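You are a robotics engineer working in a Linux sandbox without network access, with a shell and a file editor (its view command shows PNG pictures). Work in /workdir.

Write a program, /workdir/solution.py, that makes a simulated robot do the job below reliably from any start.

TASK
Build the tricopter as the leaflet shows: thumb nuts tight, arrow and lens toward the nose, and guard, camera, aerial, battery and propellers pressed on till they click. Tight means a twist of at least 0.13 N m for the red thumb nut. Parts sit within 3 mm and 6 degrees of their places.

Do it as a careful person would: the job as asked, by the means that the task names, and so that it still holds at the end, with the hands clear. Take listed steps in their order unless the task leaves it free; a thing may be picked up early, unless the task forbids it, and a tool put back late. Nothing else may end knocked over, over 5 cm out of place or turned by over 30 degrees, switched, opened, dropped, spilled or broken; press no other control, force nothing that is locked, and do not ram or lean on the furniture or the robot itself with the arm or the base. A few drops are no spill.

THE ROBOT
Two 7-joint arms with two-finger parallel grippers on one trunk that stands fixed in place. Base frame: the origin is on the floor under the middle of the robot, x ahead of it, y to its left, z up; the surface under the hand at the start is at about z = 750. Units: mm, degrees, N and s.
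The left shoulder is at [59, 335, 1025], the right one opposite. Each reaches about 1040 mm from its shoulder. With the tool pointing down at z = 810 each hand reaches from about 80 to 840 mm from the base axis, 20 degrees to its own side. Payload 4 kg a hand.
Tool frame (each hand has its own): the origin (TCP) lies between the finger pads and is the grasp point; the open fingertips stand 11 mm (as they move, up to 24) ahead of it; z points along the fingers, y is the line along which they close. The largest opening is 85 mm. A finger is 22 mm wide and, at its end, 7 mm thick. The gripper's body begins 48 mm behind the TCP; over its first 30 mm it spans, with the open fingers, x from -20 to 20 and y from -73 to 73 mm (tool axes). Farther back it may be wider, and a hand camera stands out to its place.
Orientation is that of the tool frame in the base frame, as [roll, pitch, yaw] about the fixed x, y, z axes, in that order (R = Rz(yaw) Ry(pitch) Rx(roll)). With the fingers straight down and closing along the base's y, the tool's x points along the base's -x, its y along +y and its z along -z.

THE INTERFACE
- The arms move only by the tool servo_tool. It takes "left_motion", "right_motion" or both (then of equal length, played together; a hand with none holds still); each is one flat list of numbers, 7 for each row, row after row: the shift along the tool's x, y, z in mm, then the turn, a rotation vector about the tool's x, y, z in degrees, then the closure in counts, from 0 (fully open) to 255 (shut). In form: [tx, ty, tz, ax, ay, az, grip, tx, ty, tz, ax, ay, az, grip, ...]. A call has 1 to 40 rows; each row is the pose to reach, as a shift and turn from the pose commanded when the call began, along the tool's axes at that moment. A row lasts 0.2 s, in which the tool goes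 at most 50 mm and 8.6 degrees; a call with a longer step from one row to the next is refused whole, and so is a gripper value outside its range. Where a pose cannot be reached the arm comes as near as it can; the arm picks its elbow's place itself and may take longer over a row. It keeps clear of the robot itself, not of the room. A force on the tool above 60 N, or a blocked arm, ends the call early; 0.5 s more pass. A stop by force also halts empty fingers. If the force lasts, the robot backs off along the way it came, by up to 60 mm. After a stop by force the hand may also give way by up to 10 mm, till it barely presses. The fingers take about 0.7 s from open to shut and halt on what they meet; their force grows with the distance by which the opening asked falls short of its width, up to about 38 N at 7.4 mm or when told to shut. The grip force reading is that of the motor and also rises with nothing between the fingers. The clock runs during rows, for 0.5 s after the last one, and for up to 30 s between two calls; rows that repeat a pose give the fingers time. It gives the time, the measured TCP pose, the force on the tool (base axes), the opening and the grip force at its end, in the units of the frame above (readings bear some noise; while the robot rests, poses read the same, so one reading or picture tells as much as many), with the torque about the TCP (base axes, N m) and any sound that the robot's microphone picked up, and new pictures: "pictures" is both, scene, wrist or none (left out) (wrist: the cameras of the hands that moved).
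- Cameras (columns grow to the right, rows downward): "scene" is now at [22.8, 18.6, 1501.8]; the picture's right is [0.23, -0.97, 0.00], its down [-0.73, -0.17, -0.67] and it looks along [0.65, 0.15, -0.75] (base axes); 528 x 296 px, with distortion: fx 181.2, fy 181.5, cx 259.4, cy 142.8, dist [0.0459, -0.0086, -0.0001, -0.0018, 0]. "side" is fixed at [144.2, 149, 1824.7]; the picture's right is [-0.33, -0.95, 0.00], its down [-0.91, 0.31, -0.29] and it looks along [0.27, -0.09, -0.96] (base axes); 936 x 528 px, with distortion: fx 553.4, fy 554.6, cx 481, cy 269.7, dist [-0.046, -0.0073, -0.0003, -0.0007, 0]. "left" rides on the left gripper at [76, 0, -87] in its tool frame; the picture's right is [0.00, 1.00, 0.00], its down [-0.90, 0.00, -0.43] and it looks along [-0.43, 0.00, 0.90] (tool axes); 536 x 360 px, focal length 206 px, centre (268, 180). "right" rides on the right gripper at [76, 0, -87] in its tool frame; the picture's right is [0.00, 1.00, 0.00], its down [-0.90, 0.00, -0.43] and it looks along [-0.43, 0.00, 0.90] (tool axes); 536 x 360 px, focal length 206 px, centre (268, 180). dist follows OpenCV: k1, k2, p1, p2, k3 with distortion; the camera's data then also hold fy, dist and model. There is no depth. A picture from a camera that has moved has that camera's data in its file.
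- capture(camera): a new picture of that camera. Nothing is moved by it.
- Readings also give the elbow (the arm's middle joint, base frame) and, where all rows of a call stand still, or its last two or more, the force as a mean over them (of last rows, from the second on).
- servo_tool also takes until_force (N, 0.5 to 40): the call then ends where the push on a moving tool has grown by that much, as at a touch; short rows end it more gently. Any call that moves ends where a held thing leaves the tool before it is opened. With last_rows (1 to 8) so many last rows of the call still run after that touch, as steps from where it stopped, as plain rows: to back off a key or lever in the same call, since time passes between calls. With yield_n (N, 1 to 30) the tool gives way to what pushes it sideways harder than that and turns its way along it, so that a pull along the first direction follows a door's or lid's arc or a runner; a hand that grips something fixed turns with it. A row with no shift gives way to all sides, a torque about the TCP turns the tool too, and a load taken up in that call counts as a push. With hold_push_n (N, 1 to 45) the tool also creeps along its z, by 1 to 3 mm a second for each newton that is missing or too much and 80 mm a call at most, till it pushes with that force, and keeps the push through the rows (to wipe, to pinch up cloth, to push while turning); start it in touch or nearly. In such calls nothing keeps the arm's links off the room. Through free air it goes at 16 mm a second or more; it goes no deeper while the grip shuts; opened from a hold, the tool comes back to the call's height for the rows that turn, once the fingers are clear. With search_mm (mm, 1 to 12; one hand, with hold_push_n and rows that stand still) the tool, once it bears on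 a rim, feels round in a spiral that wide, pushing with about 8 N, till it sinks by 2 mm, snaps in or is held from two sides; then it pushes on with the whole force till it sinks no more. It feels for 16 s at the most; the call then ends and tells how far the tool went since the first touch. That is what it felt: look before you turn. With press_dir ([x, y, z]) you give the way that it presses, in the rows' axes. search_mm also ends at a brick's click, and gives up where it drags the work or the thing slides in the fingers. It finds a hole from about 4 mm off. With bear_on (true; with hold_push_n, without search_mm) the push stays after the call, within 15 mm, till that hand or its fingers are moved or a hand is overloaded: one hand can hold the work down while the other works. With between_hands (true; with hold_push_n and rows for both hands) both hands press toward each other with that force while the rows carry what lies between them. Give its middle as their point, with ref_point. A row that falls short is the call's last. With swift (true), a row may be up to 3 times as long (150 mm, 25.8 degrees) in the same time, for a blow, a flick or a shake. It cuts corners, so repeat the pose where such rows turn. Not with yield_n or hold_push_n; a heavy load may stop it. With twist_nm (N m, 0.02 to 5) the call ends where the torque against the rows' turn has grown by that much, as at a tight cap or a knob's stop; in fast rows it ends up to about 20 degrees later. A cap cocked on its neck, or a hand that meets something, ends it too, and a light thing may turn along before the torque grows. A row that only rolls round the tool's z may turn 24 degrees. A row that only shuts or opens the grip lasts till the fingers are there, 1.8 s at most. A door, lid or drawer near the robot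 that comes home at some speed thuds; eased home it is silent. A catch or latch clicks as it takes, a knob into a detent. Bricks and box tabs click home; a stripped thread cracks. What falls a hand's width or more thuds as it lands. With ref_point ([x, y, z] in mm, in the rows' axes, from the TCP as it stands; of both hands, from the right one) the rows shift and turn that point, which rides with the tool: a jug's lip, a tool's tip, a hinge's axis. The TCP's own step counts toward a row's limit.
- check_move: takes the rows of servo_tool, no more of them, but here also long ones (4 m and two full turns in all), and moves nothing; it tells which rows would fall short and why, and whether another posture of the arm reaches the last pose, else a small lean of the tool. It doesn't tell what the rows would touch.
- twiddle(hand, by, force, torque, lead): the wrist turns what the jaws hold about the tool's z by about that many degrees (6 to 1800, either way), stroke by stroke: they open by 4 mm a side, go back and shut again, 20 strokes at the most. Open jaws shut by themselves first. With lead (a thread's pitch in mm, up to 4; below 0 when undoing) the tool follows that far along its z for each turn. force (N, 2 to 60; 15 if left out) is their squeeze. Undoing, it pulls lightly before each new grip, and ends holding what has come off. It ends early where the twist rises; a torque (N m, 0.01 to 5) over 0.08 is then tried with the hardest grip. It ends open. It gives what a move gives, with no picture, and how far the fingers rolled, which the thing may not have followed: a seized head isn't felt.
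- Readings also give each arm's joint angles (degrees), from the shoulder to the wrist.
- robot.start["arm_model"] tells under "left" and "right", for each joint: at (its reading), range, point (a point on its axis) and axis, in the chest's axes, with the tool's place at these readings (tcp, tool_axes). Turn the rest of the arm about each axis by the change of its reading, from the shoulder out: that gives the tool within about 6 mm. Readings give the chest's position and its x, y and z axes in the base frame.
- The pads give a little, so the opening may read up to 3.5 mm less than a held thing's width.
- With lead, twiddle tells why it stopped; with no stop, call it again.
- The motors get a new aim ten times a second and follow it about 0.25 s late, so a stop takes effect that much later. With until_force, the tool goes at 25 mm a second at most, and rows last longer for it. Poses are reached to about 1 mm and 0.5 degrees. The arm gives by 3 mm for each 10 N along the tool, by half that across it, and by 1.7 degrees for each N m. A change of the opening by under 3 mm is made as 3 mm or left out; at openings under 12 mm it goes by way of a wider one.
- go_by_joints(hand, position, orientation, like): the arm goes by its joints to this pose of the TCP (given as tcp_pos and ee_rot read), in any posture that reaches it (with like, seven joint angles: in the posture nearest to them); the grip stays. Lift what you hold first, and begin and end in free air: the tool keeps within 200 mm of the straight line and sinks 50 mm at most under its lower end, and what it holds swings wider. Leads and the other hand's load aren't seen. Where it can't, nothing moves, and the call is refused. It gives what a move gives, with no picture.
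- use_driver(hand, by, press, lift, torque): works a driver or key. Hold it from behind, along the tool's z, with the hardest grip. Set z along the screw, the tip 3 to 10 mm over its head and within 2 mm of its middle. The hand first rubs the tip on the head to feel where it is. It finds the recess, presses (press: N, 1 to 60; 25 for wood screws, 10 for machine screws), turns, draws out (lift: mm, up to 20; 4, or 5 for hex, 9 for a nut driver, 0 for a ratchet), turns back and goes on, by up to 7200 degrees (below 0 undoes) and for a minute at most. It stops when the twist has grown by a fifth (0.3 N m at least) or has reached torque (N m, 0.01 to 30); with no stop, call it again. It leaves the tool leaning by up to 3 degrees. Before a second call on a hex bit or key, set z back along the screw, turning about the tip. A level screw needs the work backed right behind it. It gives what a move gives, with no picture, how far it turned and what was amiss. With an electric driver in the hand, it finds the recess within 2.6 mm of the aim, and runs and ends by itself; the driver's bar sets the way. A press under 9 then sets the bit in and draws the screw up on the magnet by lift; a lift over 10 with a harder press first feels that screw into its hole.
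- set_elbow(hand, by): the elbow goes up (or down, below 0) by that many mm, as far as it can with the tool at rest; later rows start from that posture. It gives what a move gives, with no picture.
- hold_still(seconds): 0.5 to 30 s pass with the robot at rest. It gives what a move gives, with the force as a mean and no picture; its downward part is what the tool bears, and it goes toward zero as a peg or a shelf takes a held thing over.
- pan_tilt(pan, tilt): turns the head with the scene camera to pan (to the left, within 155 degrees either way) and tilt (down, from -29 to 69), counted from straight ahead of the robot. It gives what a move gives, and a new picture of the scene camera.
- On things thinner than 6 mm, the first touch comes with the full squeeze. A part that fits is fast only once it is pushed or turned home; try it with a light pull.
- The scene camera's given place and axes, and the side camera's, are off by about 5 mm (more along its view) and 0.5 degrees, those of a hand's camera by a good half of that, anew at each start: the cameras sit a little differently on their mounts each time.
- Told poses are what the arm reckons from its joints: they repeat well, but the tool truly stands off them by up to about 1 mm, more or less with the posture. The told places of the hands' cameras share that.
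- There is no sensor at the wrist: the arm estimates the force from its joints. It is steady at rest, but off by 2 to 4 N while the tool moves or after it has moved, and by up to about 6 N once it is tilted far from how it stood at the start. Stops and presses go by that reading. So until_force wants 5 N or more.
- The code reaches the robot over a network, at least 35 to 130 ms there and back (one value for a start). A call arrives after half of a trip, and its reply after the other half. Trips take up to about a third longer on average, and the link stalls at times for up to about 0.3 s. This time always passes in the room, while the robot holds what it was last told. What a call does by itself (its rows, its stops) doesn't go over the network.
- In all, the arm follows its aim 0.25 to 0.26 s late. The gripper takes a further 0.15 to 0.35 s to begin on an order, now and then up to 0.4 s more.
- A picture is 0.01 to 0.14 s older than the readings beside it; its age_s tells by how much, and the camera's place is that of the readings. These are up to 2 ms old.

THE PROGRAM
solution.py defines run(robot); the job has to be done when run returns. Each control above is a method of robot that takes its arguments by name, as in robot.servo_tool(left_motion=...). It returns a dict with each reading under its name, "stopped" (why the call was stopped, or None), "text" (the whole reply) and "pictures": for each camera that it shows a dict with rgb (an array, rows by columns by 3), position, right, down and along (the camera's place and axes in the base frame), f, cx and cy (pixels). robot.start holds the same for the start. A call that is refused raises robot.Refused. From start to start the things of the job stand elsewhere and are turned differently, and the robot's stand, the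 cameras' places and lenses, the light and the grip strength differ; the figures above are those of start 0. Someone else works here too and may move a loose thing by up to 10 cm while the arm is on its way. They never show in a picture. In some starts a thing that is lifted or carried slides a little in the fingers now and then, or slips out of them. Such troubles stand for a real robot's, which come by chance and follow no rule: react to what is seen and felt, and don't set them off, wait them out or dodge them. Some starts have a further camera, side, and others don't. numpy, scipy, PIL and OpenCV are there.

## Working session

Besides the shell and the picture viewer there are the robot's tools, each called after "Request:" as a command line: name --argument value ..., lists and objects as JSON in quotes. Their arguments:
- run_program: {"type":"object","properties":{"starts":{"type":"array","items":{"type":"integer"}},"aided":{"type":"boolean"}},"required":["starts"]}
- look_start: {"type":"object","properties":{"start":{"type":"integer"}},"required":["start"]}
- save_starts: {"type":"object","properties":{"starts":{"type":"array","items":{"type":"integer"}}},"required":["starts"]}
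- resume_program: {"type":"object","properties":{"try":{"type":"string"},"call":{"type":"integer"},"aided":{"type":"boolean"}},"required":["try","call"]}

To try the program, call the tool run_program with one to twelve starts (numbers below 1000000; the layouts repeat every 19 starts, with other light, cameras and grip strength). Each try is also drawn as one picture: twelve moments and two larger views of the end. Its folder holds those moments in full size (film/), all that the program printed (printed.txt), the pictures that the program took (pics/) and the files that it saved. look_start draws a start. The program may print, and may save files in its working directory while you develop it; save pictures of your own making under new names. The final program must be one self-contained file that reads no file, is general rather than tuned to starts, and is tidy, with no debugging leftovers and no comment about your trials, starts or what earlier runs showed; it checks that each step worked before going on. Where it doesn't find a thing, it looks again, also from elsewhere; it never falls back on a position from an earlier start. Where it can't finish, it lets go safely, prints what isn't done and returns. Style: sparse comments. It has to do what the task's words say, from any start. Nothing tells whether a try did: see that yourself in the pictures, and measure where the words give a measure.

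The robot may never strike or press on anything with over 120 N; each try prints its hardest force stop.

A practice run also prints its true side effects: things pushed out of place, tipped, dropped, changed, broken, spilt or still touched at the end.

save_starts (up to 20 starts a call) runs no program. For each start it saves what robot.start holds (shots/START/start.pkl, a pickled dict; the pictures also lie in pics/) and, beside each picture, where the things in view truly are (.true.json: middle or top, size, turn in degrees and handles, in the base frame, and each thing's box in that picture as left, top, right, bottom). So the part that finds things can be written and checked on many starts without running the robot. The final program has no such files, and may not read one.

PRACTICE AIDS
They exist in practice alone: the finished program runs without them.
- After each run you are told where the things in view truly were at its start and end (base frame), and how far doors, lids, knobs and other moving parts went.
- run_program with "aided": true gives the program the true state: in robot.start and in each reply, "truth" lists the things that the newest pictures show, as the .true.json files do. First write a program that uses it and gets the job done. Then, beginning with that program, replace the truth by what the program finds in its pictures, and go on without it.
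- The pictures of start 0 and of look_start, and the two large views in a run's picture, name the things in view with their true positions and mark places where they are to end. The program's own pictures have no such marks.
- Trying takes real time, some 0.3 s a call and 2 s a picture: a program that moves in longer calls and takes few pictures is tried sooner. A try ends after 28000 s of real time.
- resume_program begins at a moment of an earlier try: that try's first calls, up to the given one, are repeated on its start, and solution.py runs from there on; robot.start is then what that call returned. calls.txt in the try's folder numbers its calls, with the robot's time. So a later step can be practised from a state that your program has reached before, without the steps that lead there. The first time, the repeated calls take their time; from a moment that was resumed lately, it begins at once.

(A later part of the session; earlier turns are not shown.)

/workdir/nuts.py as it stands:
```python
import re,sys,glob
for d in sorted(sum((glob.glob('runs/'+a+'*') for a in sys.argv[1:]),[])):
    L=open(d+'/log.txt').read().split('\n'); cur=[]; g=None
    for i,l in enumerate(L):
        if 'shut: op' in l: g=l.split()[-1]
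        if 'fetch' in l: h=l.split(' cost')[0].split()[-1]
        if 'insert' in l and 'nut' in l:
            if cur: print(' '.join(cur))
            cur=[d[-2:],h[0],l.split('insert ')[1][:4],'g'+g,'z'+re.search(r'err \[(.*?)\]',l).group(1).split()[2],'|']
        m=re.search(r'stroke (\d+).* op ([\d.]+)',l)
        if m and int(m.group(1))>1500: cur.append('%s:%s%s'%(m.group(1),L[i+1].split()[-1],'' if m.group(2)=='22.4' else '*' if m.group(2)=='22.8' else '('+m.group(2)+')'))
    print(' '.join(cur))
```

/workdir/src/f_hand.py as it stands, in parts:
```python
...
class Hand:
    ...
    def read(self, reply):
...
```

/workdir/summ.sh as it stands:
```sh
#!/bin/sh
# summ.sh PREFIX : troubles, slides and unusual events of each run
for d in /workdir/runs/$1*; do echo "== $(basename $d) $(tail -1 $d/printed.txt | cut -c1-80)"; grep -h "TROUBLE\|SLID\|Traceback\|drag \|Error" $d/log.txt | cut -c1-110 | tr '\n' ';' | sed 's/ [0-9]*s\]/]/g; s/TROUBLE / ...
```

Request:
run_program --starts '[50,51,52,53,54,55,56,57,58,59,60,61]'

```text
start 50: the program ran to its end; ended at 1291 s after 508 calls; force stops 0; side effects: none; picture: runs/027_start50/film.png
truly, at the start (base frame, mm): motor arm middle [380.0, 254.0, 768.0], turned 77.0 degrees; motor arm middle [579.0, 212.0, 768.0], turned -88.0 degrees; motor arm middle [670.0, 172.0, 768.0], turned 116.0 degrees; clamp plate middle [491.0, 191.0, 756.0], turned 98.0 degrees; damper sleeve middle [625.0, -135.0, 756.0], turned 158.0 degrees; damper sleeve middle [609.0, 103.0, 756.0], turned -2.0 degrees; damper sleeve middle [427.0, -58.0, 756.0], turned 37.0 degrees; damper sleeve middle [460.0, 75.0, 756.0], turned 3.0 degrees; flight board middle [572.0, -181.0, 764.0], turned -123.0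 degrees; red thumb nut middle [544.0, 306.0, 757.0], turned -121.0 degrees; red thumb nut middle [672.0, 260.0, 757.0], turned 84.0 degrees; red thumb nut middle [455.0, 294.0, 757.0], turned -17.0 degrees; board guard middle [588.0, -297.0, 760.0], turned 62.0 degrees; small camera middle [702.0, -60.0, 760.0], turned -4.0 degrees; flight battery middle [476.0, -247.0, 759.0], turned 85.0 degrees; stub aerial middle [612.0, -63.0, 756.0], turned 55.0 degrees
truly, at the end (base frame, mm): motor arm middle [486.0, 30.0, 769.0], turned -179.0 degrees; motor arm middle [552.0, -34.0, 768.0], turned -89.0 degrees; motor arm middle [550.0, 96.0, 768.0], turned 91.0 degrees; clamp plate middle [543.0, 31.0, 768.0], turned -90.0 degrees; damper sleeve middle [593.0, 14.0, 760.0], turned 145.0 degrees; damper sleeve middle [593.0, 47.0, 760.0], turned 28.0 degrees; damper sleeve middle [625.0, 15.0, 760.0], turned 51.0 degrees; damper sleeve middle [625.0, 46.0, 760.0], turned 3.0 degrees; flight board middle [610.0, 31.0, 770.0], turned -90.0 degrees; red thumb nut middle [551.0, 68.0, 773.0], turned 167.0 degrees; red thumb nut middle [514.0, 31.0, 773.0], turned 14.0 degrees; red thumb nut middle [551.0, -6.0, 773.0], turned -91.0 degrees; board guard middle [609.0, 30.0, 779.0], turned 0.0 degrees; small camera middle [664.0, 30.0, 765.0], turned -90.0 degrees; flight battery middle [554.0, 31.0, 775.0], turned 90.0 degrees; stub aerial middle [515.0, -1.0, 773.0], turned 59.0 degrees
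the tricopter is built

start 51: the program ran to its end; ended at 1275 s after 506 calls; force stops 0; side effects: none; picture: runs/027_start51/film.png
truly, at the start (base frame, mm): motor arm middle [420.0, 263.0, 768.0], turned -171.0 degrees; motor arm middle [497.0, 410.0, 768.0], turned -67.0 degrees; motor arm middle [582.0, 273.0, 768.0], turned -88.0 degrees; clamp plate middle [718.0, 388.0, 756.0], turned -156.0 degrees; damper sleeve middle [713.0, 271.0, 756.0], turned 83.0 degrees; damper sleeve middle [442.0, -201.0, 756.0], turned -118.0 degrees; damper sleeve middle [657.0, 296.0, 756.0], turned 26.0 degrees; damper sleeve middle [503.0, 32.0, 756.0], turned 96.0 degrees; flight board middle [741.0, 0.0, 764.0], turned -54.0 degrees; red thumb nut middle [764.0, 293.0, 757.0], turned 3.0 degrees; red thumb nut middle [629.0, 378.0, 757.0], turned 128.0 degrees; red thumb nut middle [520.0, 227.0, 757.0], turned -180.0 degrees; board guard middle [636.0, -206.0, 760.0], turned -68.0 degrees; small camera middle [387.0, -210.0, 760.0], turned 118.0 degrees; flight battery middle [582.0, 9.0, 759.0], turned -162.0 degrees; stub aerial middle [457.0, -39.0, 756.0], turned -47.0 degrees
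truly, at the end (base frame, mm): motor arm middle [486.0, 130.0, 769.0], turned -180.0 degrees; motor arm middle [551.0, 65.0, 768.0], turned -90.0 degrees; motor arm middle [551.0, 195.0, 768.0], turned 90.0 degrees; clamp plate middle [543.0, 130.0, 768.0], turned -90.0 degrees; damper sleeve middle [625.0, 114.0, 760.0], turned 52.0 degrees; damper sleeve middle [593.0, 146.0, 760.0], turned -23.0 degrees; damper sleeve middle [593.0, 114.0, 760.0], turned 12.0 degrees; damper sleeve middle [625.0, 146.0, 760.0], turned 110.0 degrees; flight board middle [610.0, 130.0, 770.0], turned -90.0 degrees; red thumb nut middle [514.0, 130.0, 773.0], turned -15.0 degrees; red thumb nut middle [551.0, 167.0, 773.0], turned 62.0 degrees; red thumb nut middle [551.0, 93.0, 773.0], turned 100.0 degrees; board guard middle [609.0, 130.0, 779.0], turned 0.0 degrees; small camera middle [664.0, 130.0, 765.0], turned -90.0 degrees; flight battery middle [554.0, 130.0, 775.0], turned -89.0 degrees; stub aerial middle [515.0, 98.0, 773.0], turned -1.0 degrees
the sleeve is not where it was
the tricopter is built

start 52: the program ran to its end; ended at 1279 s after 526 calls; force stops 0; side effects: none; picture: runs/027_start52/film.png
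truly, at the start (base frame, mm): motor arm middle [571.0, 104.0, 768.0], turned -17.0 degrees; motor arm middle [471.0, 14.0, 768.0], turned -176.0 degrees; motor arm middle [455.0, 235.0, 768.0], turned -22.0 degrees; clamp plate middle [611.0, 213.0, 756.0], turned 176.0 degrees; damper sleeve middle [565.0, 37.0, 756.0], turned 142.0 degrees; damper sleeve middle [746.0, -106.0, 756.0], turned 147.0 degrees; damper sleeve middle [694.0, 90.0, 756.0], turned -114.0 degrees; damper sleeve middle [786.0, -306.0, 756.0], turned 86.0 degrees; flight board middle [672.0, -215.0, 764.0], turned -91.0 degrees; red thumb nut middle [614.0, -172.0, 757.0], turned -155.0 degrees; red thumb nut middle [762.0, 221.0, 757.0], turned 122.0 degrees; red thumb nut middle [424.0, 122.0, 757.0], turned 158.0 degrees; board guard middle [617.0, -393.0, 760.0], turned 121.0 degrees; small camera middle [453.0, -153.0, 760.0], turned 17.0 degrees; flight battery middle [731.0, 16.0, 759.0], turned -10.0 degrees; stub aerial middle [506.0, -159.0, 756.0], turned -64.0 degrees
truly, at the end (base frame, mm): motor arm middle [553.0, -135.0, 768.0], turned -88.0 degrees; motor arm middle [486.0, -71.0, 769.0], turned -180.0 degrees; motor arm middle [551.0, -5.0, 768.0], turned 90.0 degrees; clamp plate middle [543.0, -70.0, 768.0], turned -90.0 degrees; damper sleeve middle [593.0, -54.0, 760.0], turned 173.0 degrees; damper sleeve middle [625.0, -86.0, 760.0], turned 114.0 degrees; damper sleeve middle [626.0, -54.0, 760.0], turned -126.0 degrees; damper sleeve middle [594.0, -86.0, 760.0], turned 88.0 degrees; flight board middle [610.0, -70.0, 770.0], turned -91.0 degrees; red thumb nut middle [514.0, -70.0, 773.0], turned 180.0 degrees; red thumb nut middle [551.0, -107.0, 773.0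], turned 33.0 degrees; red thumb nut middle [551.0, -33.0, 773.0], turned 98.0 degrees; board guard middle [609.0, -70.0, 779.0], turned -180.0 degrees; small camera middle [664.0, -70.0, 765.0], turned -89.0 degrees; flight battery middle [554.0, -70.0, 775.0], turned -90.0 degrees; stub aerial middle [515.0, -102.0, 773.0], turned 14.0 degrees
the tricopter is built

start 53: the program ran to its end; ended at 1302 s after 515 calls; force stops 0; side effects: none; picture: runs/027_start53/film.png
truly, at the start (base frame, mm): motor arm middle [453.0, 373.0, 768.0], turned -82.0 degrees; motor arm middle [515.0, 320.0, 768.0], turned -88.0 degrees; motor arm middle [582.0, 353.0, 768.0], turned -72.0 degrees; clamp plate middle [689.0, 218.0, 756.0], turned -108.0 degrees; damper sleeve middle [433.0, -71.0, 756.0], turned -129.0 degrees; damper sleeve middle [662.0, -75.0, 756.0], turned -129.0 degrees; damper sleeve middle [895.0, -195.0, 756.0], turned 158.0 degrees; damper sleeve middle [811.0, -230.0, 756.0], turned -164.0 degrees; flight board middle [749.0, -163.0, 764.0], turned -117.0 degrees; red thumb nut middle [767.0, 315.0, 757.0], turned -121.0 degrees; red thumb nut middle [662.0, 365.0, 757.0], turned -42.0 degrees; red thumb nut middle [769.0, 70.0, 757.0], turned 112.0 degrees; board guard middle [631.0, -190.0, 760.0], turned -105.0 degrees; small camera middle [742.0, -62.0, 760.0], turned -119.0 degrees; flight battery middle [494.0, -238.0, 759.0], turned -24.0 degrees; stub aerial middle [472.0, 49.0, 756.0], turned 52.0 degrees
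truly, at the end (base frame, mm): motor arm middle [536.0, 80.0, 769.0], turned 180.0 degrees; motor arm middle [601.0, 145.0, 768.0], turned 90.0 degrees; motor arm middle [601.0, 15.0, 768.0], turned -90.0 degrees; clamp plate middle [593.0, 80.0, 768.0], turned -90.0 degrees; damper sleeve middle [676.0, 96.0, 760.0], turned -114.0 degrees; damper sleeve middle [676.0, 64.0, 760.0], turned -130.0 degrees; damper sleeve middle [644.0, 64.0, 760.0], turned -68.0 degrees; damper sleeve middle [644.0, 96.0, 760.0], turned -165.0 degrees; flight board middle [660.0, 80.0, 770.0], turned -90.0 degrees; red thumb nut middle [564.0, 80.0, 773.0], turned 165.0 degrees; red thumb nut middle [601.0, 43.0, 773.0], turned -117.0 degrees; red thumb nut middle [601.0, 117.0, 773.0], turned -33.0 degrees; board guard middle [659.0, 80.0, 779.0], turned 180.0 degrees; small camera middle [714.0, 80.0, 765.0], turned -91.0 degrees; flight battery middle [604.0, 80.0, 775.0], turned -90.0 degrees; stub aerial middle [565.0, 48.0, 773.0], turned 14.0 degrees
the tricopter is built

start 54: the program ran to its end; ended at 1328 s after 522 calls; force stops 0; side effects: none; picture: runs/027_start54/film.png
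truly, at the start (base frame, mm): motor arm middle [330.0, 305.0, 768.0], turned -77.0 degrees; motor arm middle [351.0, 93.0, 768.0], turned 120.0 degrees; motor arm middle [629.0, 192.0, 768.0], turned -10.0 degrees; clamp plate middle [499.0, 206.0, 756.0], turned -30.0 degrees; damper sleeve middle [681.0, -76.0, 756.0], turned 157.0 degrees; damper sleeve middle [530.0, -60.0, 756.0], turned -52.0 degrees; damper sleeve middle [448.0, -60.0, 756.0], turned 116.0 degrees; damper sleeve middle [398.0, -220.0, 756.0], turned 77.0 degrees; flight board middle [585.0, -205.0, 764.0], turned -82.0 degrees; red thumb nut middle [331.0, 214.0, 757.0], turned 163.0 degrees; red thumb nut middle [623.0, -54.0, 757.0], turned 166.0 degrees; red thumb nut middle [584.0, 113.0, 757.0], turned 17.0 degrees; board guard middle [480.0, -256.0, 760.0], turned 13.0 degrees; small camera middle [655.0, -288.0, 760.0], turned -37.0 degrees; flight battery middle [624.0, -131.0, 759.0], turned -40.0 degrees; stub aerial middle [515.0, -107.0, 756.0], turned -167.0 degrees
truly, at the end (base frame, mm): motor arm middle [436.0, 31.0, 769.0], turned 180.0 degrees; motor arm middle [501.0, 96.0, 768.0], turned 90.0 degrees; motor arm middle [501.0, -35.0, 768.0], turned -90.0 degrees; clamp plate middle [493.0, 30.0, 768.0], turned -90.0 degrees; damper sleeve middle [543.0, 14.0, 760.0], turned 157.0 degrees; damper sleeve middle [576.0, 46.0, 760.0], turned -38.0 degrees; damper sleeve middle [575.0, 14.0, 760.0], turned 102.0 degrees; damper sleeve middle [544.0, 46.0, 760.0], turned 58.0 degrees; flight board middle [559.0, 30.0, 770.0], turned -90.0 degrees; red thumb nut middle [501.0, -7.0, 773.0], turned 107.0 degrees; red thumb nut middle [464.0, 31.0, 773.0], turned 126.0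 degrees; red thumb nut middle [502.0, 67.0, 773.0], turned -52.0 degrees; board guard middle [559.0, 30.0, 779.0], turned 0.0 degrees; small camera middle [614.0, 30.0, 765.0], turned -90.0 degrees; flight battery middle [504.0, 30.0, 775.0], turned -90.0 degrees; stub aerial middle [465.0, -1.0, 773.0], turned 55.0 degrees
the sleeve slid in the fingers
the tricopter is built

start 55: the program ran to its end; ended at 1391 s after 532 calls; force stops 0; side effects: none; picture: runs/027_start55/film.png
truly, at the start (base frame, mm): motor arm middle [500.0, 298.0, 768.0], turned 177.0 degrees; motor arm middle [413.0, 104.0, 768.0], turned -96.0 degrees; motor arm middle [548.0, 179.0, 768.0], turned -144.0 degrees; clamp plate middle [669.0, 223.0, 756.0], turned -178.0 degrees; damper sleeve middle [736.0, 84.0, 756.0], turned 116.0 degrees; damper sleeve middle [634.0, 140.0, 756.0], turned 38.0 degrees; damper sleeve middle [692.0, -391.0, 756.0], turned -9.0 degrees; damper sleeve middle [428.0, -167.0, 756.0], turned -69.0 degrees; flight board middle [725.0, -232.0, 764.0], turned -122.0 degrees; red thumb nut middle [383.0, -110.0, 757.0], turned 171.0 degrees; red thumb nut middle [426.0, 203.0, 757.0], turned -54.0 degrees; red thumb nut middle [727.0, -161.0, 757.0], turned -22.0 degrees; board guard middle [639.0, -330.0, 760.0], turned -139.0 degrees; small camera middle [499.0, -153.0, 760.0], turned 139.0 degrees; flight battery middle [422.0, -243.0, 759.0], turned 154.0 degrees; stub aerial middle [731.0, -74.0, 756.0], turned -143.0 degrees
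truly, at the end (base frame, mm): motor arm middle [551.0, 45.0, 768.0], turned 90.0 degrees; motor arm middle [486.0, -20.0, 769.0], turned -180.0 degrees; motor arm middle [552.0, -86.0, 768.0], turned -89.0 degrees; clamp plate middle [543.0, -20.0, 768.0], turned -90.0 degrees; damper sleeve middle [593.0, -4.0, 760.0], turned 130.0 degrees; damper sleeve middle [625.0, -36.0, 760.0], turned 24.0 degrees; damper sleeve middle [625.0, -4.0, 760.0], turned 21.0 degrees; damper sleeve middle [593.0, -37.0, 760.0], turned -99.0 degrees; flight board middle [609.0, -20.0, 770.0], turned -90.0 degrees; red thumb nut middle [551.0, 17.0, 773.0], turned 114.0 degrees; red thumb nut middle [551.0, -57.0, 773.0], turned -142.0 degrees; red thumb nut middle [514.0, -20.0, 773.0], turned -58.0 degrees; board guard middle [609.0, -20.0, 779.0], turned -180.0 degrees; small camera middle [664.0, -20.0, 765.0], turned -90.0 degrees; flight battery middle [554.0, -20.0, 775.0], turned 89.0 degrees; stub aerial middle [515.0, -52.0, 773.0], turned 50.0 degrees
the motor arm slipped
the tricopter is built

start 56: the program ran to its end; ended at 1298 s after 509 calls; force stops 0; side effects: none; picture: runs/027_start56/film.png
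truly, at the start (base frame, mm): motor arm middle [649.0, 64.0, 768.0], turned 1.0 degrees; motor arm middle [550.0, 214.0, 768.0], turned -7.0 degrees; motor arm middle [409.0, 81.0, 768.0], turned 158.0 degrees; clamp plate middle [755.0, 259.0, 756.0], turned -170.0 degrees; damper sleeve middle [657.0, 22.0, 756.0], turned 104.0 degrees; damper sleeve middle [561.0, 62.0, 756.0], turned -20.0 degrees; damper sleeve middle [595.0, -221.0, 756.0], turned 58.0 degrees; damper sleeve middle [598.0, -176.0, 756.0], turned -37.0 degrees; flight board middle [631.0, -274.0, 764.0], turned -84.0 degrees; red thumb nut middle [709.0, 151.0, 757.0], turned -173.0 degrees; red thumb nut middle [390.0, -94.0, 757.0], turned -85.0 degrees; red thumb nut middle [701.0, -63.0, 757.0], turned -164.0 degrees; board guard middle [418.0, -208.0, 760.0], turned -110.0 degrees; small camera middle [485.0, -210.0, 760.0], turned -129.0 degrees; flight battery middle [701.0, -266.0, 759.0], turned 147.0 degrees; stub aerial middle [374.0, -409.0, 756.0], turned -68.0 degrees
truly, at the end (base frame, mm): motor arm middle [436.0, -69.0, 769.0], turned 180.0 degrees; motor arm middle [501.0, -4.0, 768.0], turned 90.0 degrees; motor arm middle [501.0, -135.0, 768.0], turned -90.0 degrees; clamp plate middle [493.0, -70.0, 768.0], turned -90.0 degrees; damper sleeve middle [543.0, -86.0, 760.0], turned 134.0 degrees; damper sleeve middle [575.0, -86.0, 760.0], turned -34.0 degrees; damper sleeve middle [576.0, -54.0, 760.0], turned 72.0 degrees; damper sleeve middle [544.0, -54.0, 760.0], turned -37.0 degrees; flight board middle [560.0, -70.0, 770.0], turned -90.0 degrees; red thumb nut middle [464.0, -70.0, 773.0], turned 109.0 degrees; red thumb nut middle [501.0, -107.0, 773.0],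 turned -131.0 degrees; red thumb nut middle [501.0, -33.0, 773.0], turned 163.0 degrees; board guard middle [559.0, -70.0, 779.0], turned -90.0 degrees; small camera middle [614.0, -70.0, 765.0], turned -91.0 degrees; flight battery middle [504.0, -70.0, 775.0], turned 90.0 degrees; stub aerial middle [465.0, -102.0, 773.0], turned -30.0 degrees
missed the camera
missed the propeller
the tricopter is built

start 57: the program ran to its end; ended at 1353 s after 531 calls; force stops 0; side effects: none; picture: runs/027_start57/film.png
truly, at the start (base frame, mm): motor arm middle [356.0, 235.0, 768.0], turned -105.0 degrees; motor arm middle [316.0, 100.0, 768.0], turned -91.0 degrees; motor arm middle [457.0, 322.0, 768.0], turned 100.0 degrees; clamp plate middle [564.0, 321.0, 756.0], turned -72.0 degrees; damper sleeve middle [560.0, 167.0, 756.0], turned 154.0 degrees; damper sleeve middle [425.0, -70.0, 756.0], turned 84.0 degrees; damper sleeve middle [512.0, 135.0, 756.0], turned 149.0 degrees; damper sleeve middle [587.0, -145.0, 756.0], turned -114.0 degrees; flight board middle [640.0, -195.0, 764.0], turned -69.0 degrees; red thumb nut middle [509.0, 191.0, 757.0], turned 151.0 degrees; red thumb nut middle [499.0, -108.0, 757.0], turned -54.0 degrees; red thumb nut middle [404.0, 143.0, 757.0], turned -135.0 degrees; board guard middle [562.0, -91.0, 760.0], turned -70.0 degrees; small camera middle [781.0, -267.0, 760.0], turned 31.0 degrees; flight battery middle [434.0, -194.0, 759.0], turned -80.0 degrees; stub aerial middle [417.0, -249.0, 756.0], turned -68.0 degrees
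truly, at the end (base frame, mm): motor arm middle [436.0, 30.0, 769.0], turned -180.0 degrees; motor arm middle [501.0, -35.0, 768.0], turned -90.0 degrees; motor arm middle [501.0, 96.0, 768.0], turned 91.0 degrees; clamp plate middle [493.0, 30.0, 768.0], turned -90.0 degrees; damper sleeve middle [575.0, 14.0, 760.0], turned 139.0 degrees; damper sleeve middle [575.0, 46.0, 760.0], turned 98.0 degrees; damper sleeve middle [543.0, 47.0, 760.0], turned -121.0 degrees; damper sleeve middle [543.0, 15.0, 760.0], turned -128.0 degrees; flight board middle [560.0, 31.0, 770.0], turned -90.0 degrees; red thumb nut middle [501.0, 68.0, 773.0], turned 92.0 degrees; red thumb nut middle [464.0, 31.0, 773.0], turned -52.0 degrees; red thumb nut middle [501.0, -6.0, 773.0], turned -179.0 degrees; board guard middle [559.0, 30.0, 779.0], turned -90.0 degrees; small camera middle [614.0, 30.0, 765.0], turned -90.0 degrees; flight battery middle [504.0, 30.0, 775.0], turned -90.0 degrees; stub aerial middle [465.0, -1.0, 773.0], turned -105.0 degrees
the sleeve is not where it was
the tricopter is built

start 58: the program ran to its end; ended at 1255 s after 511 calls; force stops 0; side effects: none; picture: runs/027_start58/film.png
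truly, at the start (base frame, mm): motor arm middle [369.0, 281.0, 768.0], turned -54.0 degrees; motor arm middle [557.0, 274.0, 768.0], turned -108.0 degrees; motor arm middle [508.0, 141.0, 768.0], turned -146.0 degrees; clamp plate middle [723.0, 319.0, 756.0], turned 162.0 degrees; damper sleeve middle [516.0, -73.0, 756.0], turned -101.0 degrees; damper sleeve middle [624.0, 129.0, 756.0], turned 61.0 degrees; damper sleeve middle [390.0, -95.0, 756.0], turned 48.0 degrees; damper sleeve middle [543.0, -112.0, 756.0], turned 155.0 degrees; flight board middle [522.0, -212.0, 764.0], turned -55.0 degrees; red thumb nut middle [676.0, 131.0, 757.0], turned -131.0 degrees; red thumb nut middle [381.0, 10.0, 757.0], turned 19.0 degrees; red thumb nut middle [417.0, 153.0, 757.0], turned -177.0 degrees; board guard middle [339.0, -234.0, 760.0], turned 101.0 degrees; small camera middle [591.0, -281.0, 760.0], turned -115.0 degrees; flight battery middle [412.0, -309.0, 759.0], turned -75.0 degrees; stub aerial middle [567.0, -68.0, 756.0], turned 178.0 degrees
truly, at the end (base frame, mm): motor arm middle [435.0, 30.0, 769.0], turned -179.0 degrees; motor arm middle [500.0, -35.0, 768.0], turned -90.0 degrees; motor arm middle [501.0, 96.0, 768.0], turned 90.0 degrees; clamp plate middle [492.0, 31.0, 768.0], turned -90.0 degrees; damper sleeve middle [542.0, 15.0, 760.0], turned -86.0 degrees; damper sleeve middle [574.0, 15.0, 760.0], turned 47.0 degrees; damper sleeve middle [543.0, 47.0, 760.0], turned 97.0 degrees; damper sleeve middle [575.0, 47.0, 760.0], turned 169.0 degrees; flight board middle [559.0, 31.0, 770.0], turned -90.0 degrees; red thumb nut middle [500.0, 68.0, 773.0], turned 173.0 degrees; red thumb nut middle [463.0, 31.0, 773.0], turned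 -19.0 degrees; red thumb nut middle [501.0, -6.0, 773.0], turned 133.0 degrees; board guard middle [558.0, 31.0, 779.0], turned 0.0 degrees; small camera middle [613.0, 31.0, 765.0], turned -90.0 degrees; flight battery middle [503.0, 31.0, 775.0], turned -89.0 degrees; stub aerial middle [465.0, -1.0, 773.0], turned 42.0 degrees
the tricopter is built

start 59: the program ran to its end; ended at 1482 s after 572 calls; force stops 0; side effects: none; picture: runs/027_start59/film.png
truly, at the start (base frame, mm): motor arm middle [547.0, 185.0, 768.0], turned 173.0 degrees; motor arm middle [486.0, 314.0, 768.0], turned -73.0 degrees; motor arm middle [413.0, 198.0, 768.0], turned -18.0 degrees; clamp plate middle [607.0, 363.0, 756.0], turned 180.0 degrees; damper sleeve middle [457.0, 8.0, 756.0], turned 167.0 degrees; damper sleeve middle [711.0, -124.0, 756.0], turned 140.0 degrees; damper sleeve middle [602.0, 268.0, 756.0], turned -66.0 degrees; damper sleeve middle [719.0, -195.0, 756.0], turned 25.0 degrees; flight board middle [651.0, -85.0, 764.0], turned -110.0 degrees; red thumb nut middle [418.0, 319.0, 757.0], turned -101.0 degrees; red thumb nut middle [681.0, 260.0, 757.0], turned -113.0 degrees; red thumb nut middle [694.0, 357.0, 757.0], turned 141.0 degrees; board guard middle [649.0, -207.0, 760.0], turned 176.0 degrees; small camera middle [808.0, -249.0, 760.0], turned 123.0 degrees; flight battery middle [564.0, -129.0, 759.0], turned -79.0 degrees; stub aerial middle [636.0, -11.0, 756.0], turned 82.0 degrees
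truly, at the end (base frame, mm): motor arm middle [552.0, 146.0, 768.0], turned 90.0 degrees; motor arm middle [551.0, 15.0, 768.0], turned -90.0 degrees; motor arm middle [486.0, 80.0, 769.0], turned -179.0 degrees; clamp plate middle [543.0, 80.0, 768.0], turned -90.0 degrees; damper sleeve middle [625.0, 64.0, 760.0], turned -178.0 degrees; damper sleeve middle [594.0, 96.0, 760.0], turned -117.0 degrees; damper sleeve middle [625.0, 96.0, 760.0], turned -97.0 degrees; damper sleeve middle [593.0, 64.0, 760.0], turned 10.0 degrees; flight board middle [610.0, 80.0, 770.0], turned -90.0 degrees; red thumb nut middle [552.0, 117.0, 773.0], turned 145.0 degrees; red thumb nut middle [551.0, 43.0, 773.0], turned 173.0 degrees; red thumb nut middle [514.0, 81.0, 773.0], turned -70.0 degrees; board guard middle [609.0, 80.0, 779.0], turned 180.0 degrees; small camera middle [664.0, 80.0, 765.0], turned -90.0 degrees; flight battery middle [554.0, 80.0, 775.0], turned -90.0 degrees; stub aerial middle [515.0, 49.0, 773.0], turned 64.0 degrees
the motor arm slipped
the motor arm was left to settle
the tricopter is built

start 60: the program ran to its end; ended at 1304 s after 500 calls; force stops 0; side effects: none; picture: runs/027_start60/film.png
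truly, at the start (base frame, mm): motor arm middle [614.0, 195.0, 768.0], turned 171.0 degrees; motor arm middle [449.0, 2.0, 768.0], turned -65.0 degrees; motor arm middle [410.0, 317.0, 768.0], turned 149.0 degrees; clamp plate middle [704.0, 353.0, 756.0], turned -14.0 degrees; damper sleeve middle [660.0, -20.0, 756.0], turned -125.0 degrees; damper sleeve middle [418.0, 127.0, 756.0], turned 157.0 degrees; damper sleeve middle [710.0, 7.0, 756.0], turned 131.0 degrees; damper sleeve middle [459.0, -105.0, 756.0], turned 176.0 degrees; flight board middle [680.0, -70.0, 764.0], turned -91.0 degrees; red thumb nut middle [703.0, 275.0, 757.0], turned -75.0 degrees; red thumb nut middle [434.0, 177.0, 757.0], turned -45.0 degrees; red thumb nut middle [635.0, 250.0, 757.0], turned -57.0 degrees; board guard middle [413.0, -218.0, 760.0], turned 130.0 degrees; small camera middle [584.0, -134.0, 760.0], turned -63.0 degrees; flight battery middle [739.0, -298.0, 759.0], turned -162.0 degrees; stub aerial middle [377.0, -133.0, 756.0], turned -3.0 degrees
truly, at the end (base frame, mm): motor arm middle [550.0, 146.0, 768.0], turned 91.0 degrees; motor arm middle [486.0, 80.0, 769.0], turned -179.0 degrees; motor arm middle [551.0, 16.0, 768.0], turned -89.0 degrees; clamp plate middle [543.0, 81.0, 768.0], turned -90.0 degrees; damper sleeve middle [593.0, 65.0, 760.0], turned -21.0 degrees; damper sleeve middle [625.0, 96.0, 760.0], turned 158.0 degrees; damper sleeve middle [593.0, 97.0, 760.0], turned 115.0 degrees; damper sleeve middle [625.0, 64.0, 760.0], turned -168.0 degrees; flight board middle [609.0, 81.0, 770.0], turned -90.0 degrees; red thumb nut middle [514.0, 81.0, 773.0], turned -155.0 degrees; red thumb nut middle [551.0, 118.0, 773.0], turned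 -99.0 degrees; red thumb nut middle [551.0, 44.0, 773.0], turned -140.0 degrees; board guard middle [609.0, 80.0, 779.0], turned 90.0 degrees; small camera middle [663.0, 80.0, 765.0], turned -90.0 degrees; flight battery middle [554.0, 81.0, 775.0], turned 89.0 degrees; stub aerial middle [515.0, 49.0, 773.0], turned 3.0 degrees
the tricopter is built

start 61: the program ran to its end; ended at 1292 s after 524 calls; force stops 0; side effects: none; picture: runs/027_start61/film.png
truly, at the start (base frame, mm): motor arm middle [534.0, 236.0, 768.0], turned 91.0 degrees; motor arm middle [412.0, 89.0, 768.0], turned 52.0 degrees; motor arm middle [422.0, 258.0, 768.0], turned 163.0 degrees; clamp plate middle [636.0, 371.0, 756.0], turned 67.0 degrees; damper sleeve middle [663.0, -262.0, 756.0], turned -105.0 degrees; damper sleeve middle [637.0, 155.0, 756.0], turned 67.0 degrees; damper sleeve middle [743.0, -214.0, 756.0], turned 144.0 degrees; damper sleeve middle [698.0, 180.0, 756.0], turned -129.0 degrees; flight board middle [746.0, -94.0, 764.0], turned -103.0 degrees; red thumb nut middle [403.0, 382.0, 757.0], turned 139.0 degrees; red thumb nut middle [492.0, 407.0, 757.0], turned 171.0 degrees; red thumb nut middle [627.0, 245.0, 757.0], turned -118.0 degrees; board guard middle [515.0, -47.0, 760.0], turned -24.0 degrees; small camera middle [699.0, -30.0, 760.0], turned -104.0 degrees; flight battery middle [428.0, -39.0, 759.0], turned 72.0 degrees; stub aerial middle [698.0, -188.0, 756.0], turned 91.0 degrees
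truly, at the end (base frame, mm): motor arm middle [551.0, 146.0, 768.0], turned 91.0 degrees; motor arm middle [486.0, 80.0, 769.0], turned -180.0 degrees; motor arm middle [551.0, 15.0, 768.0], turned -90.0 degrees; clamp plate middle [543.0, 81.0, 768.0], turned -91.0 degrees; damper sleeve middle [594.0, 64.0, 760.0], turned -165.0 degrees; damper sleeve middle [626.0, 96.0, 760.0], turned 52.0 degrees; damper sleeve middle [594.0, 96.0, 760.0], turned 144.0 degrees; damper sleeve middle [625.0, 64.0, 760.0], turned -143.0 degrees; flight board middle [610.0, 80.0, 770.0], turned -90.0 degrees; red thumb nut middle [551.0, 117.0, 773.0], turned 63.0 degrees; red thumb nut middle [514.0, 81.0, 773.0], turned 85.0 degrees; red thumb nut middle [551.0, 43.0, 773.0], turned -176.0 degrees; board guard middle [609.0, 80.0, 779.0], turned 0.0 degrees; small camera middle [664.0, 80.0, 765.0], turned -91.0 degrees; flight battery middle [554.0, 81.0, 775.0], turned 90.0 degrees; stub aerial middle [515.0, 49.0, 773.0], turned -46.0 degrees
the tricopter is built
```

```bash
cd /workdir; ./summ.sh 027; python nuts.py 027; for d in runs/027*; do echo -n "$(basename $d) "; python - $d <<'E'
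import re,sys
L=open(sys.argv[1]+'/log.txt').read().split('\n');out=[]
for i,l in enumerate(L):
    m=re.search(r' done (guard|aerial|camera|battery|\w+ propeller) .*clicked (\w+)',l)
    if m:
        ok=m[2]=='True';j=i+1
        while not ok and j<len(L) and ' fetch ' not in L[j]:
            if re.search(r' press \d+ .*True$',L[j]): ok='late'
            j+=1
        out.append(m[1].replace(' propeller','P')[:5]+('+' if ok is True else '~' if ok else '-NO'))
print(' '.join(out))
E
done
```

```text
== 027_start50 the tricopter is built

== 027_start51 the tricopter is built
[378] Lost the sleeve is not where it was;
== 027_start52 the tricopter is built
[413]  SLID guard;
== 027_start53 the tricopter is built

== 027_start54 the tricopter is built
[364]  SLID sleeve;[364] Slid the sleeve slid in the fingers;
== 027_start55 the tricopter is built
[44] Lost the motor arm slipped;
== 027_start56 the tricopter is built
[35] Lost missed the camera;[460] Lost missed the propeller;
== 027_start57 the tricopter is built
[31] Lost the sleeve is not where it was;[52]  SLID propeller;
== 027_start58 the tricopter is built

== 027_start59 the tricopter is built
[61] Lost the motor arm slipped;[77] Lost the motor arm was left to settle;
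== 027_start60 the tricopter is built

== 027_start61 the tricopter is built

50 l left g35.6 z4.11 | 1590:-0.12 1770:0.01 1950:0.05 2040:0.0 2130:-0.03 2220:0.22* 2310:0.22 2400:0.09
50 l tail g36.3 z4.5 | 1590:0.08 1770:0.01 1950:-0.02 2040:0.11* 2130:0.02* 2220:0.24* 2310:0.24* 2400:0.17*
50 l righ g35.3 z4.75 | 1590:0.12* 1770:0.04* 1950:-0.06* 2040:0.01* 2130:-0.02 2220:0.18* 2310:0.22* 2400:0.23*
51 l left g35.6 z4.46 | 1590:0.02(22.9) 1770:-0.02(22.9) 1950:0.06(22.9) 2040:0.01(22.9) 2130:0.03(22.9) 2220:0.11(22.9) 2310:0.13(22.9) 2400:0.1(22.9) 2490:0.13(22.9)
51 l righ g35.5 z4.14 | 1590:0.03(22.9) 1770:0.03(22.9) 1950:-0.03 2040:0.02 2130:-0.03 2220:0.23(22.9) 2310:0.18 2400:0.16
51 l tail g35.5 z4.29 | 1590:-0.05(22.9) 1770:-0.04(22.9) 1950:0.04(22.9) 2040:0.03(22.9) 2130:0.01 2220:0.28(22.9) 2310:0.23(22.9) 2400:0.18(22.9)
52 r tail g31.4 z5.34 | 1590:0.02 1770:0.0 1950:-0.04(22.9) 2040:-0.02(22.9) 2130:0.05(22.9) 2220:0.17(22.9) 2310:0.12(22.9) 2400:0.13(22.9)
52 r left g31.3 z5.28 | 1590:-0.01(22.9) 1770:0.01(22.9) 1950:-0.03(22.9) 2040:-0.03(22.9) 2130:0.03(22.9) 2220:0.21(22.9) 2310:0.22(22.9) 2400:0.18(22.9)
52 l righ g30.9 z6.2 | 1590:-0.06(22.9) 1770:-0.01(22.9) 1950:-0.09(0.0) 2040:0.04(22.9) 2130:-0.02(22.9) 2220:-0.01(22.9) 2310:0.01(22.9) 2400:-0.02(22.9) 2490:-0.01(22.9) 2580:0.13(22.9) 2670:0.13(22.9) 2760:0.12(22.9) 2850:0.16(22.9)
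53 l righ g35.9 z4.3 | 1590:-0.02* 1770:0.14* 1950:0.01* 2040:-0.13* 2130:0.0* 2220:0.14* 2310:0.29* 2400:0.36*
53 l tail g37.0 z3.97 | 1590:-0.07(22.3) 1770:0.1(22.3) 1950:-0.08(22.3) 2040:-0.01(22.3) 2130:-0.1(22.3) 2220:0.39* 2310:0.15* 2400:0.15*
53 l left g36.6 z4.52 | 1590:-0.04* 1770:-0.1* 1950:0.15* 2040:0.01* 2130:-0.02* 2220:0.17* 2310:0.22* 2400:0.14*
54 l left g43.6 z4.26 | 1590:0.01* 1770:-0.03* 1950:-0.02* 2040:-0.01* 2130:-0.05* 2220:0.29* 2310:0.38* 2400:0.33*
54 r tail g44.0 z4.44 | 1590:-0.1* 1770:-0.07* 1950:0.04* 2040:-0.01* 2130:-0.02* 2220:0.32* 2310:0.16* 2400:0.18*
54 r righ g43.6 z4.99 | 1590:0.0* 1770:0.11* 1950:0.01* 2040:-0.22* 2130:-0.01* 2220:0.2 2310:0.08* 2400:0.4*
55 l left g41.6 z5.45 | 1590:-0.02 1770:-0.01 1950:0.04 2040:-0.01 2130:0.06 2220:0.28(22.7) 2310:0.32(22.7) 2400:0.25(22.7)
55 l righ g41.6 z4.2 | 1590:0.0(22.7) 1770:-0.02(22.7) 1950:-0.04(22.7) 2040:0.05(22.7) 2130:0.0(22.7) 2220:0.27(22.7) 2310:0.2(22.7) 2400:0.27(22.7)
55 r tail g41.7 z4.93 | 1590:-0.02 1770:-0.04 1950:-0.03 2040:0.02 2130:-0.01 2220:0.22(22.7) 2310:0.26(22.7) 2400:0.23(22.7)
56 l righ g42.9 z4.27 | 1590:-0.01(22.3) 1770:0.0(22.3) 1950:0.02(22.3) 2040:0.03(22.3) 2130:0.01(22.3) 2220:0.1(22.7) 2310:0.19(22.7) 2400:0.14(22.7)
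56 l tail g43.3 z4.14 | 1590:0.05(22.7) 1770:0.01(22.7) 1950:-0.02(22.7) 2040:0.02(22.7) 2130:-0.03(22.7) 2220:0.3(22.7) 2310:0.22(22.7) 2400:0.26(22.3)
56 r left g43.4 z5.11 | 1590:0.05(22.7) 1770:-0.01(22.7) 1950:0.0(22.7) 2040:-0.07(22.7) 2130:0.11(22.7) 2220:0.23(22.7) 2310:0.23(22.7) 2400:0.19(22.3)
57 l left g35.4 z5.49 | 1590:0.0* 1770:-0.07* 1950:-0.01* 2040:-0.02* 2130:0.03* 2220:0.05* 2310:0.12* 2400:0.15* 2490:0.14*
57 l tail g35.7 z4.17 | 1590:-0.01* 1770:-0.02* 1950:-0.02* 2040:-0.04* 2130:0.01* 2220:0.21* 2310:0.2* 2400:0.08*
57 l righ g36.2 z4.49 | 1590:0.01(22.3) 1770:-0.09(22.3) 1950:-0.03(22.3) 2040:0.0(22.3) 2130:-0.03(22.3) 2220:0.12* 2310:0.12* 2400:0.17*
58 l left g35.1 z3.67 | 1590:-0.1* 1770:-0.01* 1950:-0.17* 2040:-0.21* 2130:0.04* 2220:0.16* 2310:0.28* 2400:0.16*
58 l tail g35.6 z4. | 1590:-0.1 1770:-0.04 1950:-0.03 2040:-0.06 2130:-0.04 2220:0.1 2310:0.34* 2400:0.08* 2490:0.07*
58 l righ g36.0 z4.29 | 1590:-0.06* 1770:0.0 1950:0.06 2040:-0.02* 2130:-0.08* 2220:0.11* 2310:0.35* 2400:0.1*
59 l tail g35.6 z4.17 | 1590:0.0 1770:-0.06(22.7) 1950:-0.09 2040:-0.06 2130:0.0 2220:0.18 2310:0.15(22.7) 2400:0.22(22.7)
59 l righ g35.8 z4.12 | 1590:0.01(22.7) 1770:-0.01(22.7) 1950:-0.04(22.7) 2040:-0.01(22.7) 2130:-0.12(22.7) 2220:0.22(22.7) 2310:0.25(22.7) 2400:0.23(22.7)
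59 l left g35.8 z4.07 | 1590:0.01 1770:0.0 1950:-0.04 2040:0.0 2130:-0.02 2220:0.08(22.7) 2310:0.02(22.7) 2400:0.1(22.7) 2490:0.14(22.7) 2580:0.07(22.7) 2670:-0.02 2760:0.1 2850:0.14
60 l righ g40.6 z4.55 | 1590:0.08(22.7) 1770:0.15(22.7) 1950:0.03(22.7) 2040:-0.01(22.7) 2130:-0.07(22.7) 2220:0.13(22.7) 2310:0.14(22.7) 2400:0.35(22.7)
60 l tail g40.7 z3.88 | 1590:0.13(22.7) 1770:-0.03(22.7) 1950:-0.02(22.7) 2040:-0.02 2130:-0.05 2220:0.15 2310:0.18(22.7) 2400:0.32(22.7)
60 l left g41.0 z4.13 | 1590:-0.02(22.7) 1770:-0.02(22.7) 1950:0.05(22.7) 2040:-0.01(22.7) 2130:-0.04(22.7) 2220:0.35(22.7) 2310:0.34(22.7) 2400:0.39(22.7)
61 l righ g29.9 z4.67 | 1590:-0.1* 1770:-0.04* 1950:0.05* 2040:-0.06* 2130:0.05* 2220:0.04 2310:0.08* 2400:0.1* 2490:0.12* 2580:0.18*
61 l tail g29.4 z3.88 | 1590:-0.05* 1770:-0.03* 1950:-0.02* 2040:-0.14* 2130:0.0* 2220:0.25* 2310:0.24* 2400:0.11*
61 l left g29.9 z4.38 | 1590:-0.04* 1770:0.05* 1950:0.08* 2040:-0.04* 2130:-0.06* 2220:0.0* 2310:0.15* 2400:0.09* 2490:0.18*
027_start50 guard+ aeria+ camer+ batte+ tailP+ right~ leftP~
027_start51 guard+ aeria+ camer+ batte+ tailP+ right+ leftP+
027_start52 guard+ aeria+ camer+ batte+ tailP~ leftP~ right+
027_start53 guard+ aeria+ camer+ batte+ tailP~ right~ leftP~
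027_start54 guard+ aeria+ camer+ batte+ tailP+ right~ leftP~
027_start55 guard+ aeria+ camer+ batte+ tailP+ leftP~ right+
027_start56 guard+ aeria+ camer+ batte+ tailP~ leftP~ right+
027_start57 guard+ aeria+ camer+ batte+ tailP+ right~ leftP~
027_start58 guard+ aeria+ camer+ batte+ tailP~ right~ leftP+
027_start59 guard+ aeria+ camer+ batte+ tailP~ right~ leftP~
027_start60 guard+ aeria+ camer+ batte+ tailP+ right~ leftP~
027_start61 guard+ aeria+ camer+ batte+ tailP~ right~ leftP~
```

```bash
cd /workdir && ls && wc -l src/* final_v1.py solution.py && cat build.sh && cat devopts.py
```

```text
ba0.py
ba1.py
build.sh
cal0.pkl
cal0_left.npy
cal1.pkl
dev.py
devopts.py
ed.py
exp.py
exp_survey.py
final_v1.py
found.pkl
fr.py
fr2.py
gr.py
gr2.py
hooks.py
jaws.pkl
lg.sh
lib0.py
ls_truth.py
mont.py
mount0.pkl
nuts.py
pics
pm.py
rp.sh
runs
shots
solution.py
src
src_v1
src_v2
src_v3
src_v4
src_v5
start0
summ.sh
sv.pkl
t1.py
t10.py
t11.py
t12.py
t13.py
t14.py
t15.py
t16.py
t17.py
t18.py
t19.py
t2.py
t20.py
t21.py
t22.py
t23.py
t24.py
t25.py
t26.py
t27.py
t28.py
t29.py
t3.py
t4.py
t5.py
t6.py
t7.py
t8.py
t9.py
tq.py
truth.txt
util.py
vm.py
    99 src/a_geom.py
   118 src/b_shape.py
   303 src/c_parts.py
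   209 src/d_vision.py
   266 src/e_search.py
   177 src/f_hand.py
   257 src/g_plan.py
   192 src/h_bench.py
   540 src/i_job.py
  2118 final_v1.py
  2243 solution.py
  6522 total
#!/bin/sh
cd /workdir
if [ "$1" = final ]; then cat src/[a-z]_*.py | grep -v '#DEV$' > solution.py
elif [ "$1" = exp ]; then cat src/[a-z]_*.py exp.py hooks.py > solution.py
else cat src/[a-z]_*.py hooks.py > solution.py; fi
python -c "import ast;ast.parse(open('solution.py').read())" && wc -l solution.py
OPT=dict(until=99,dump=0,limit=7000)
```

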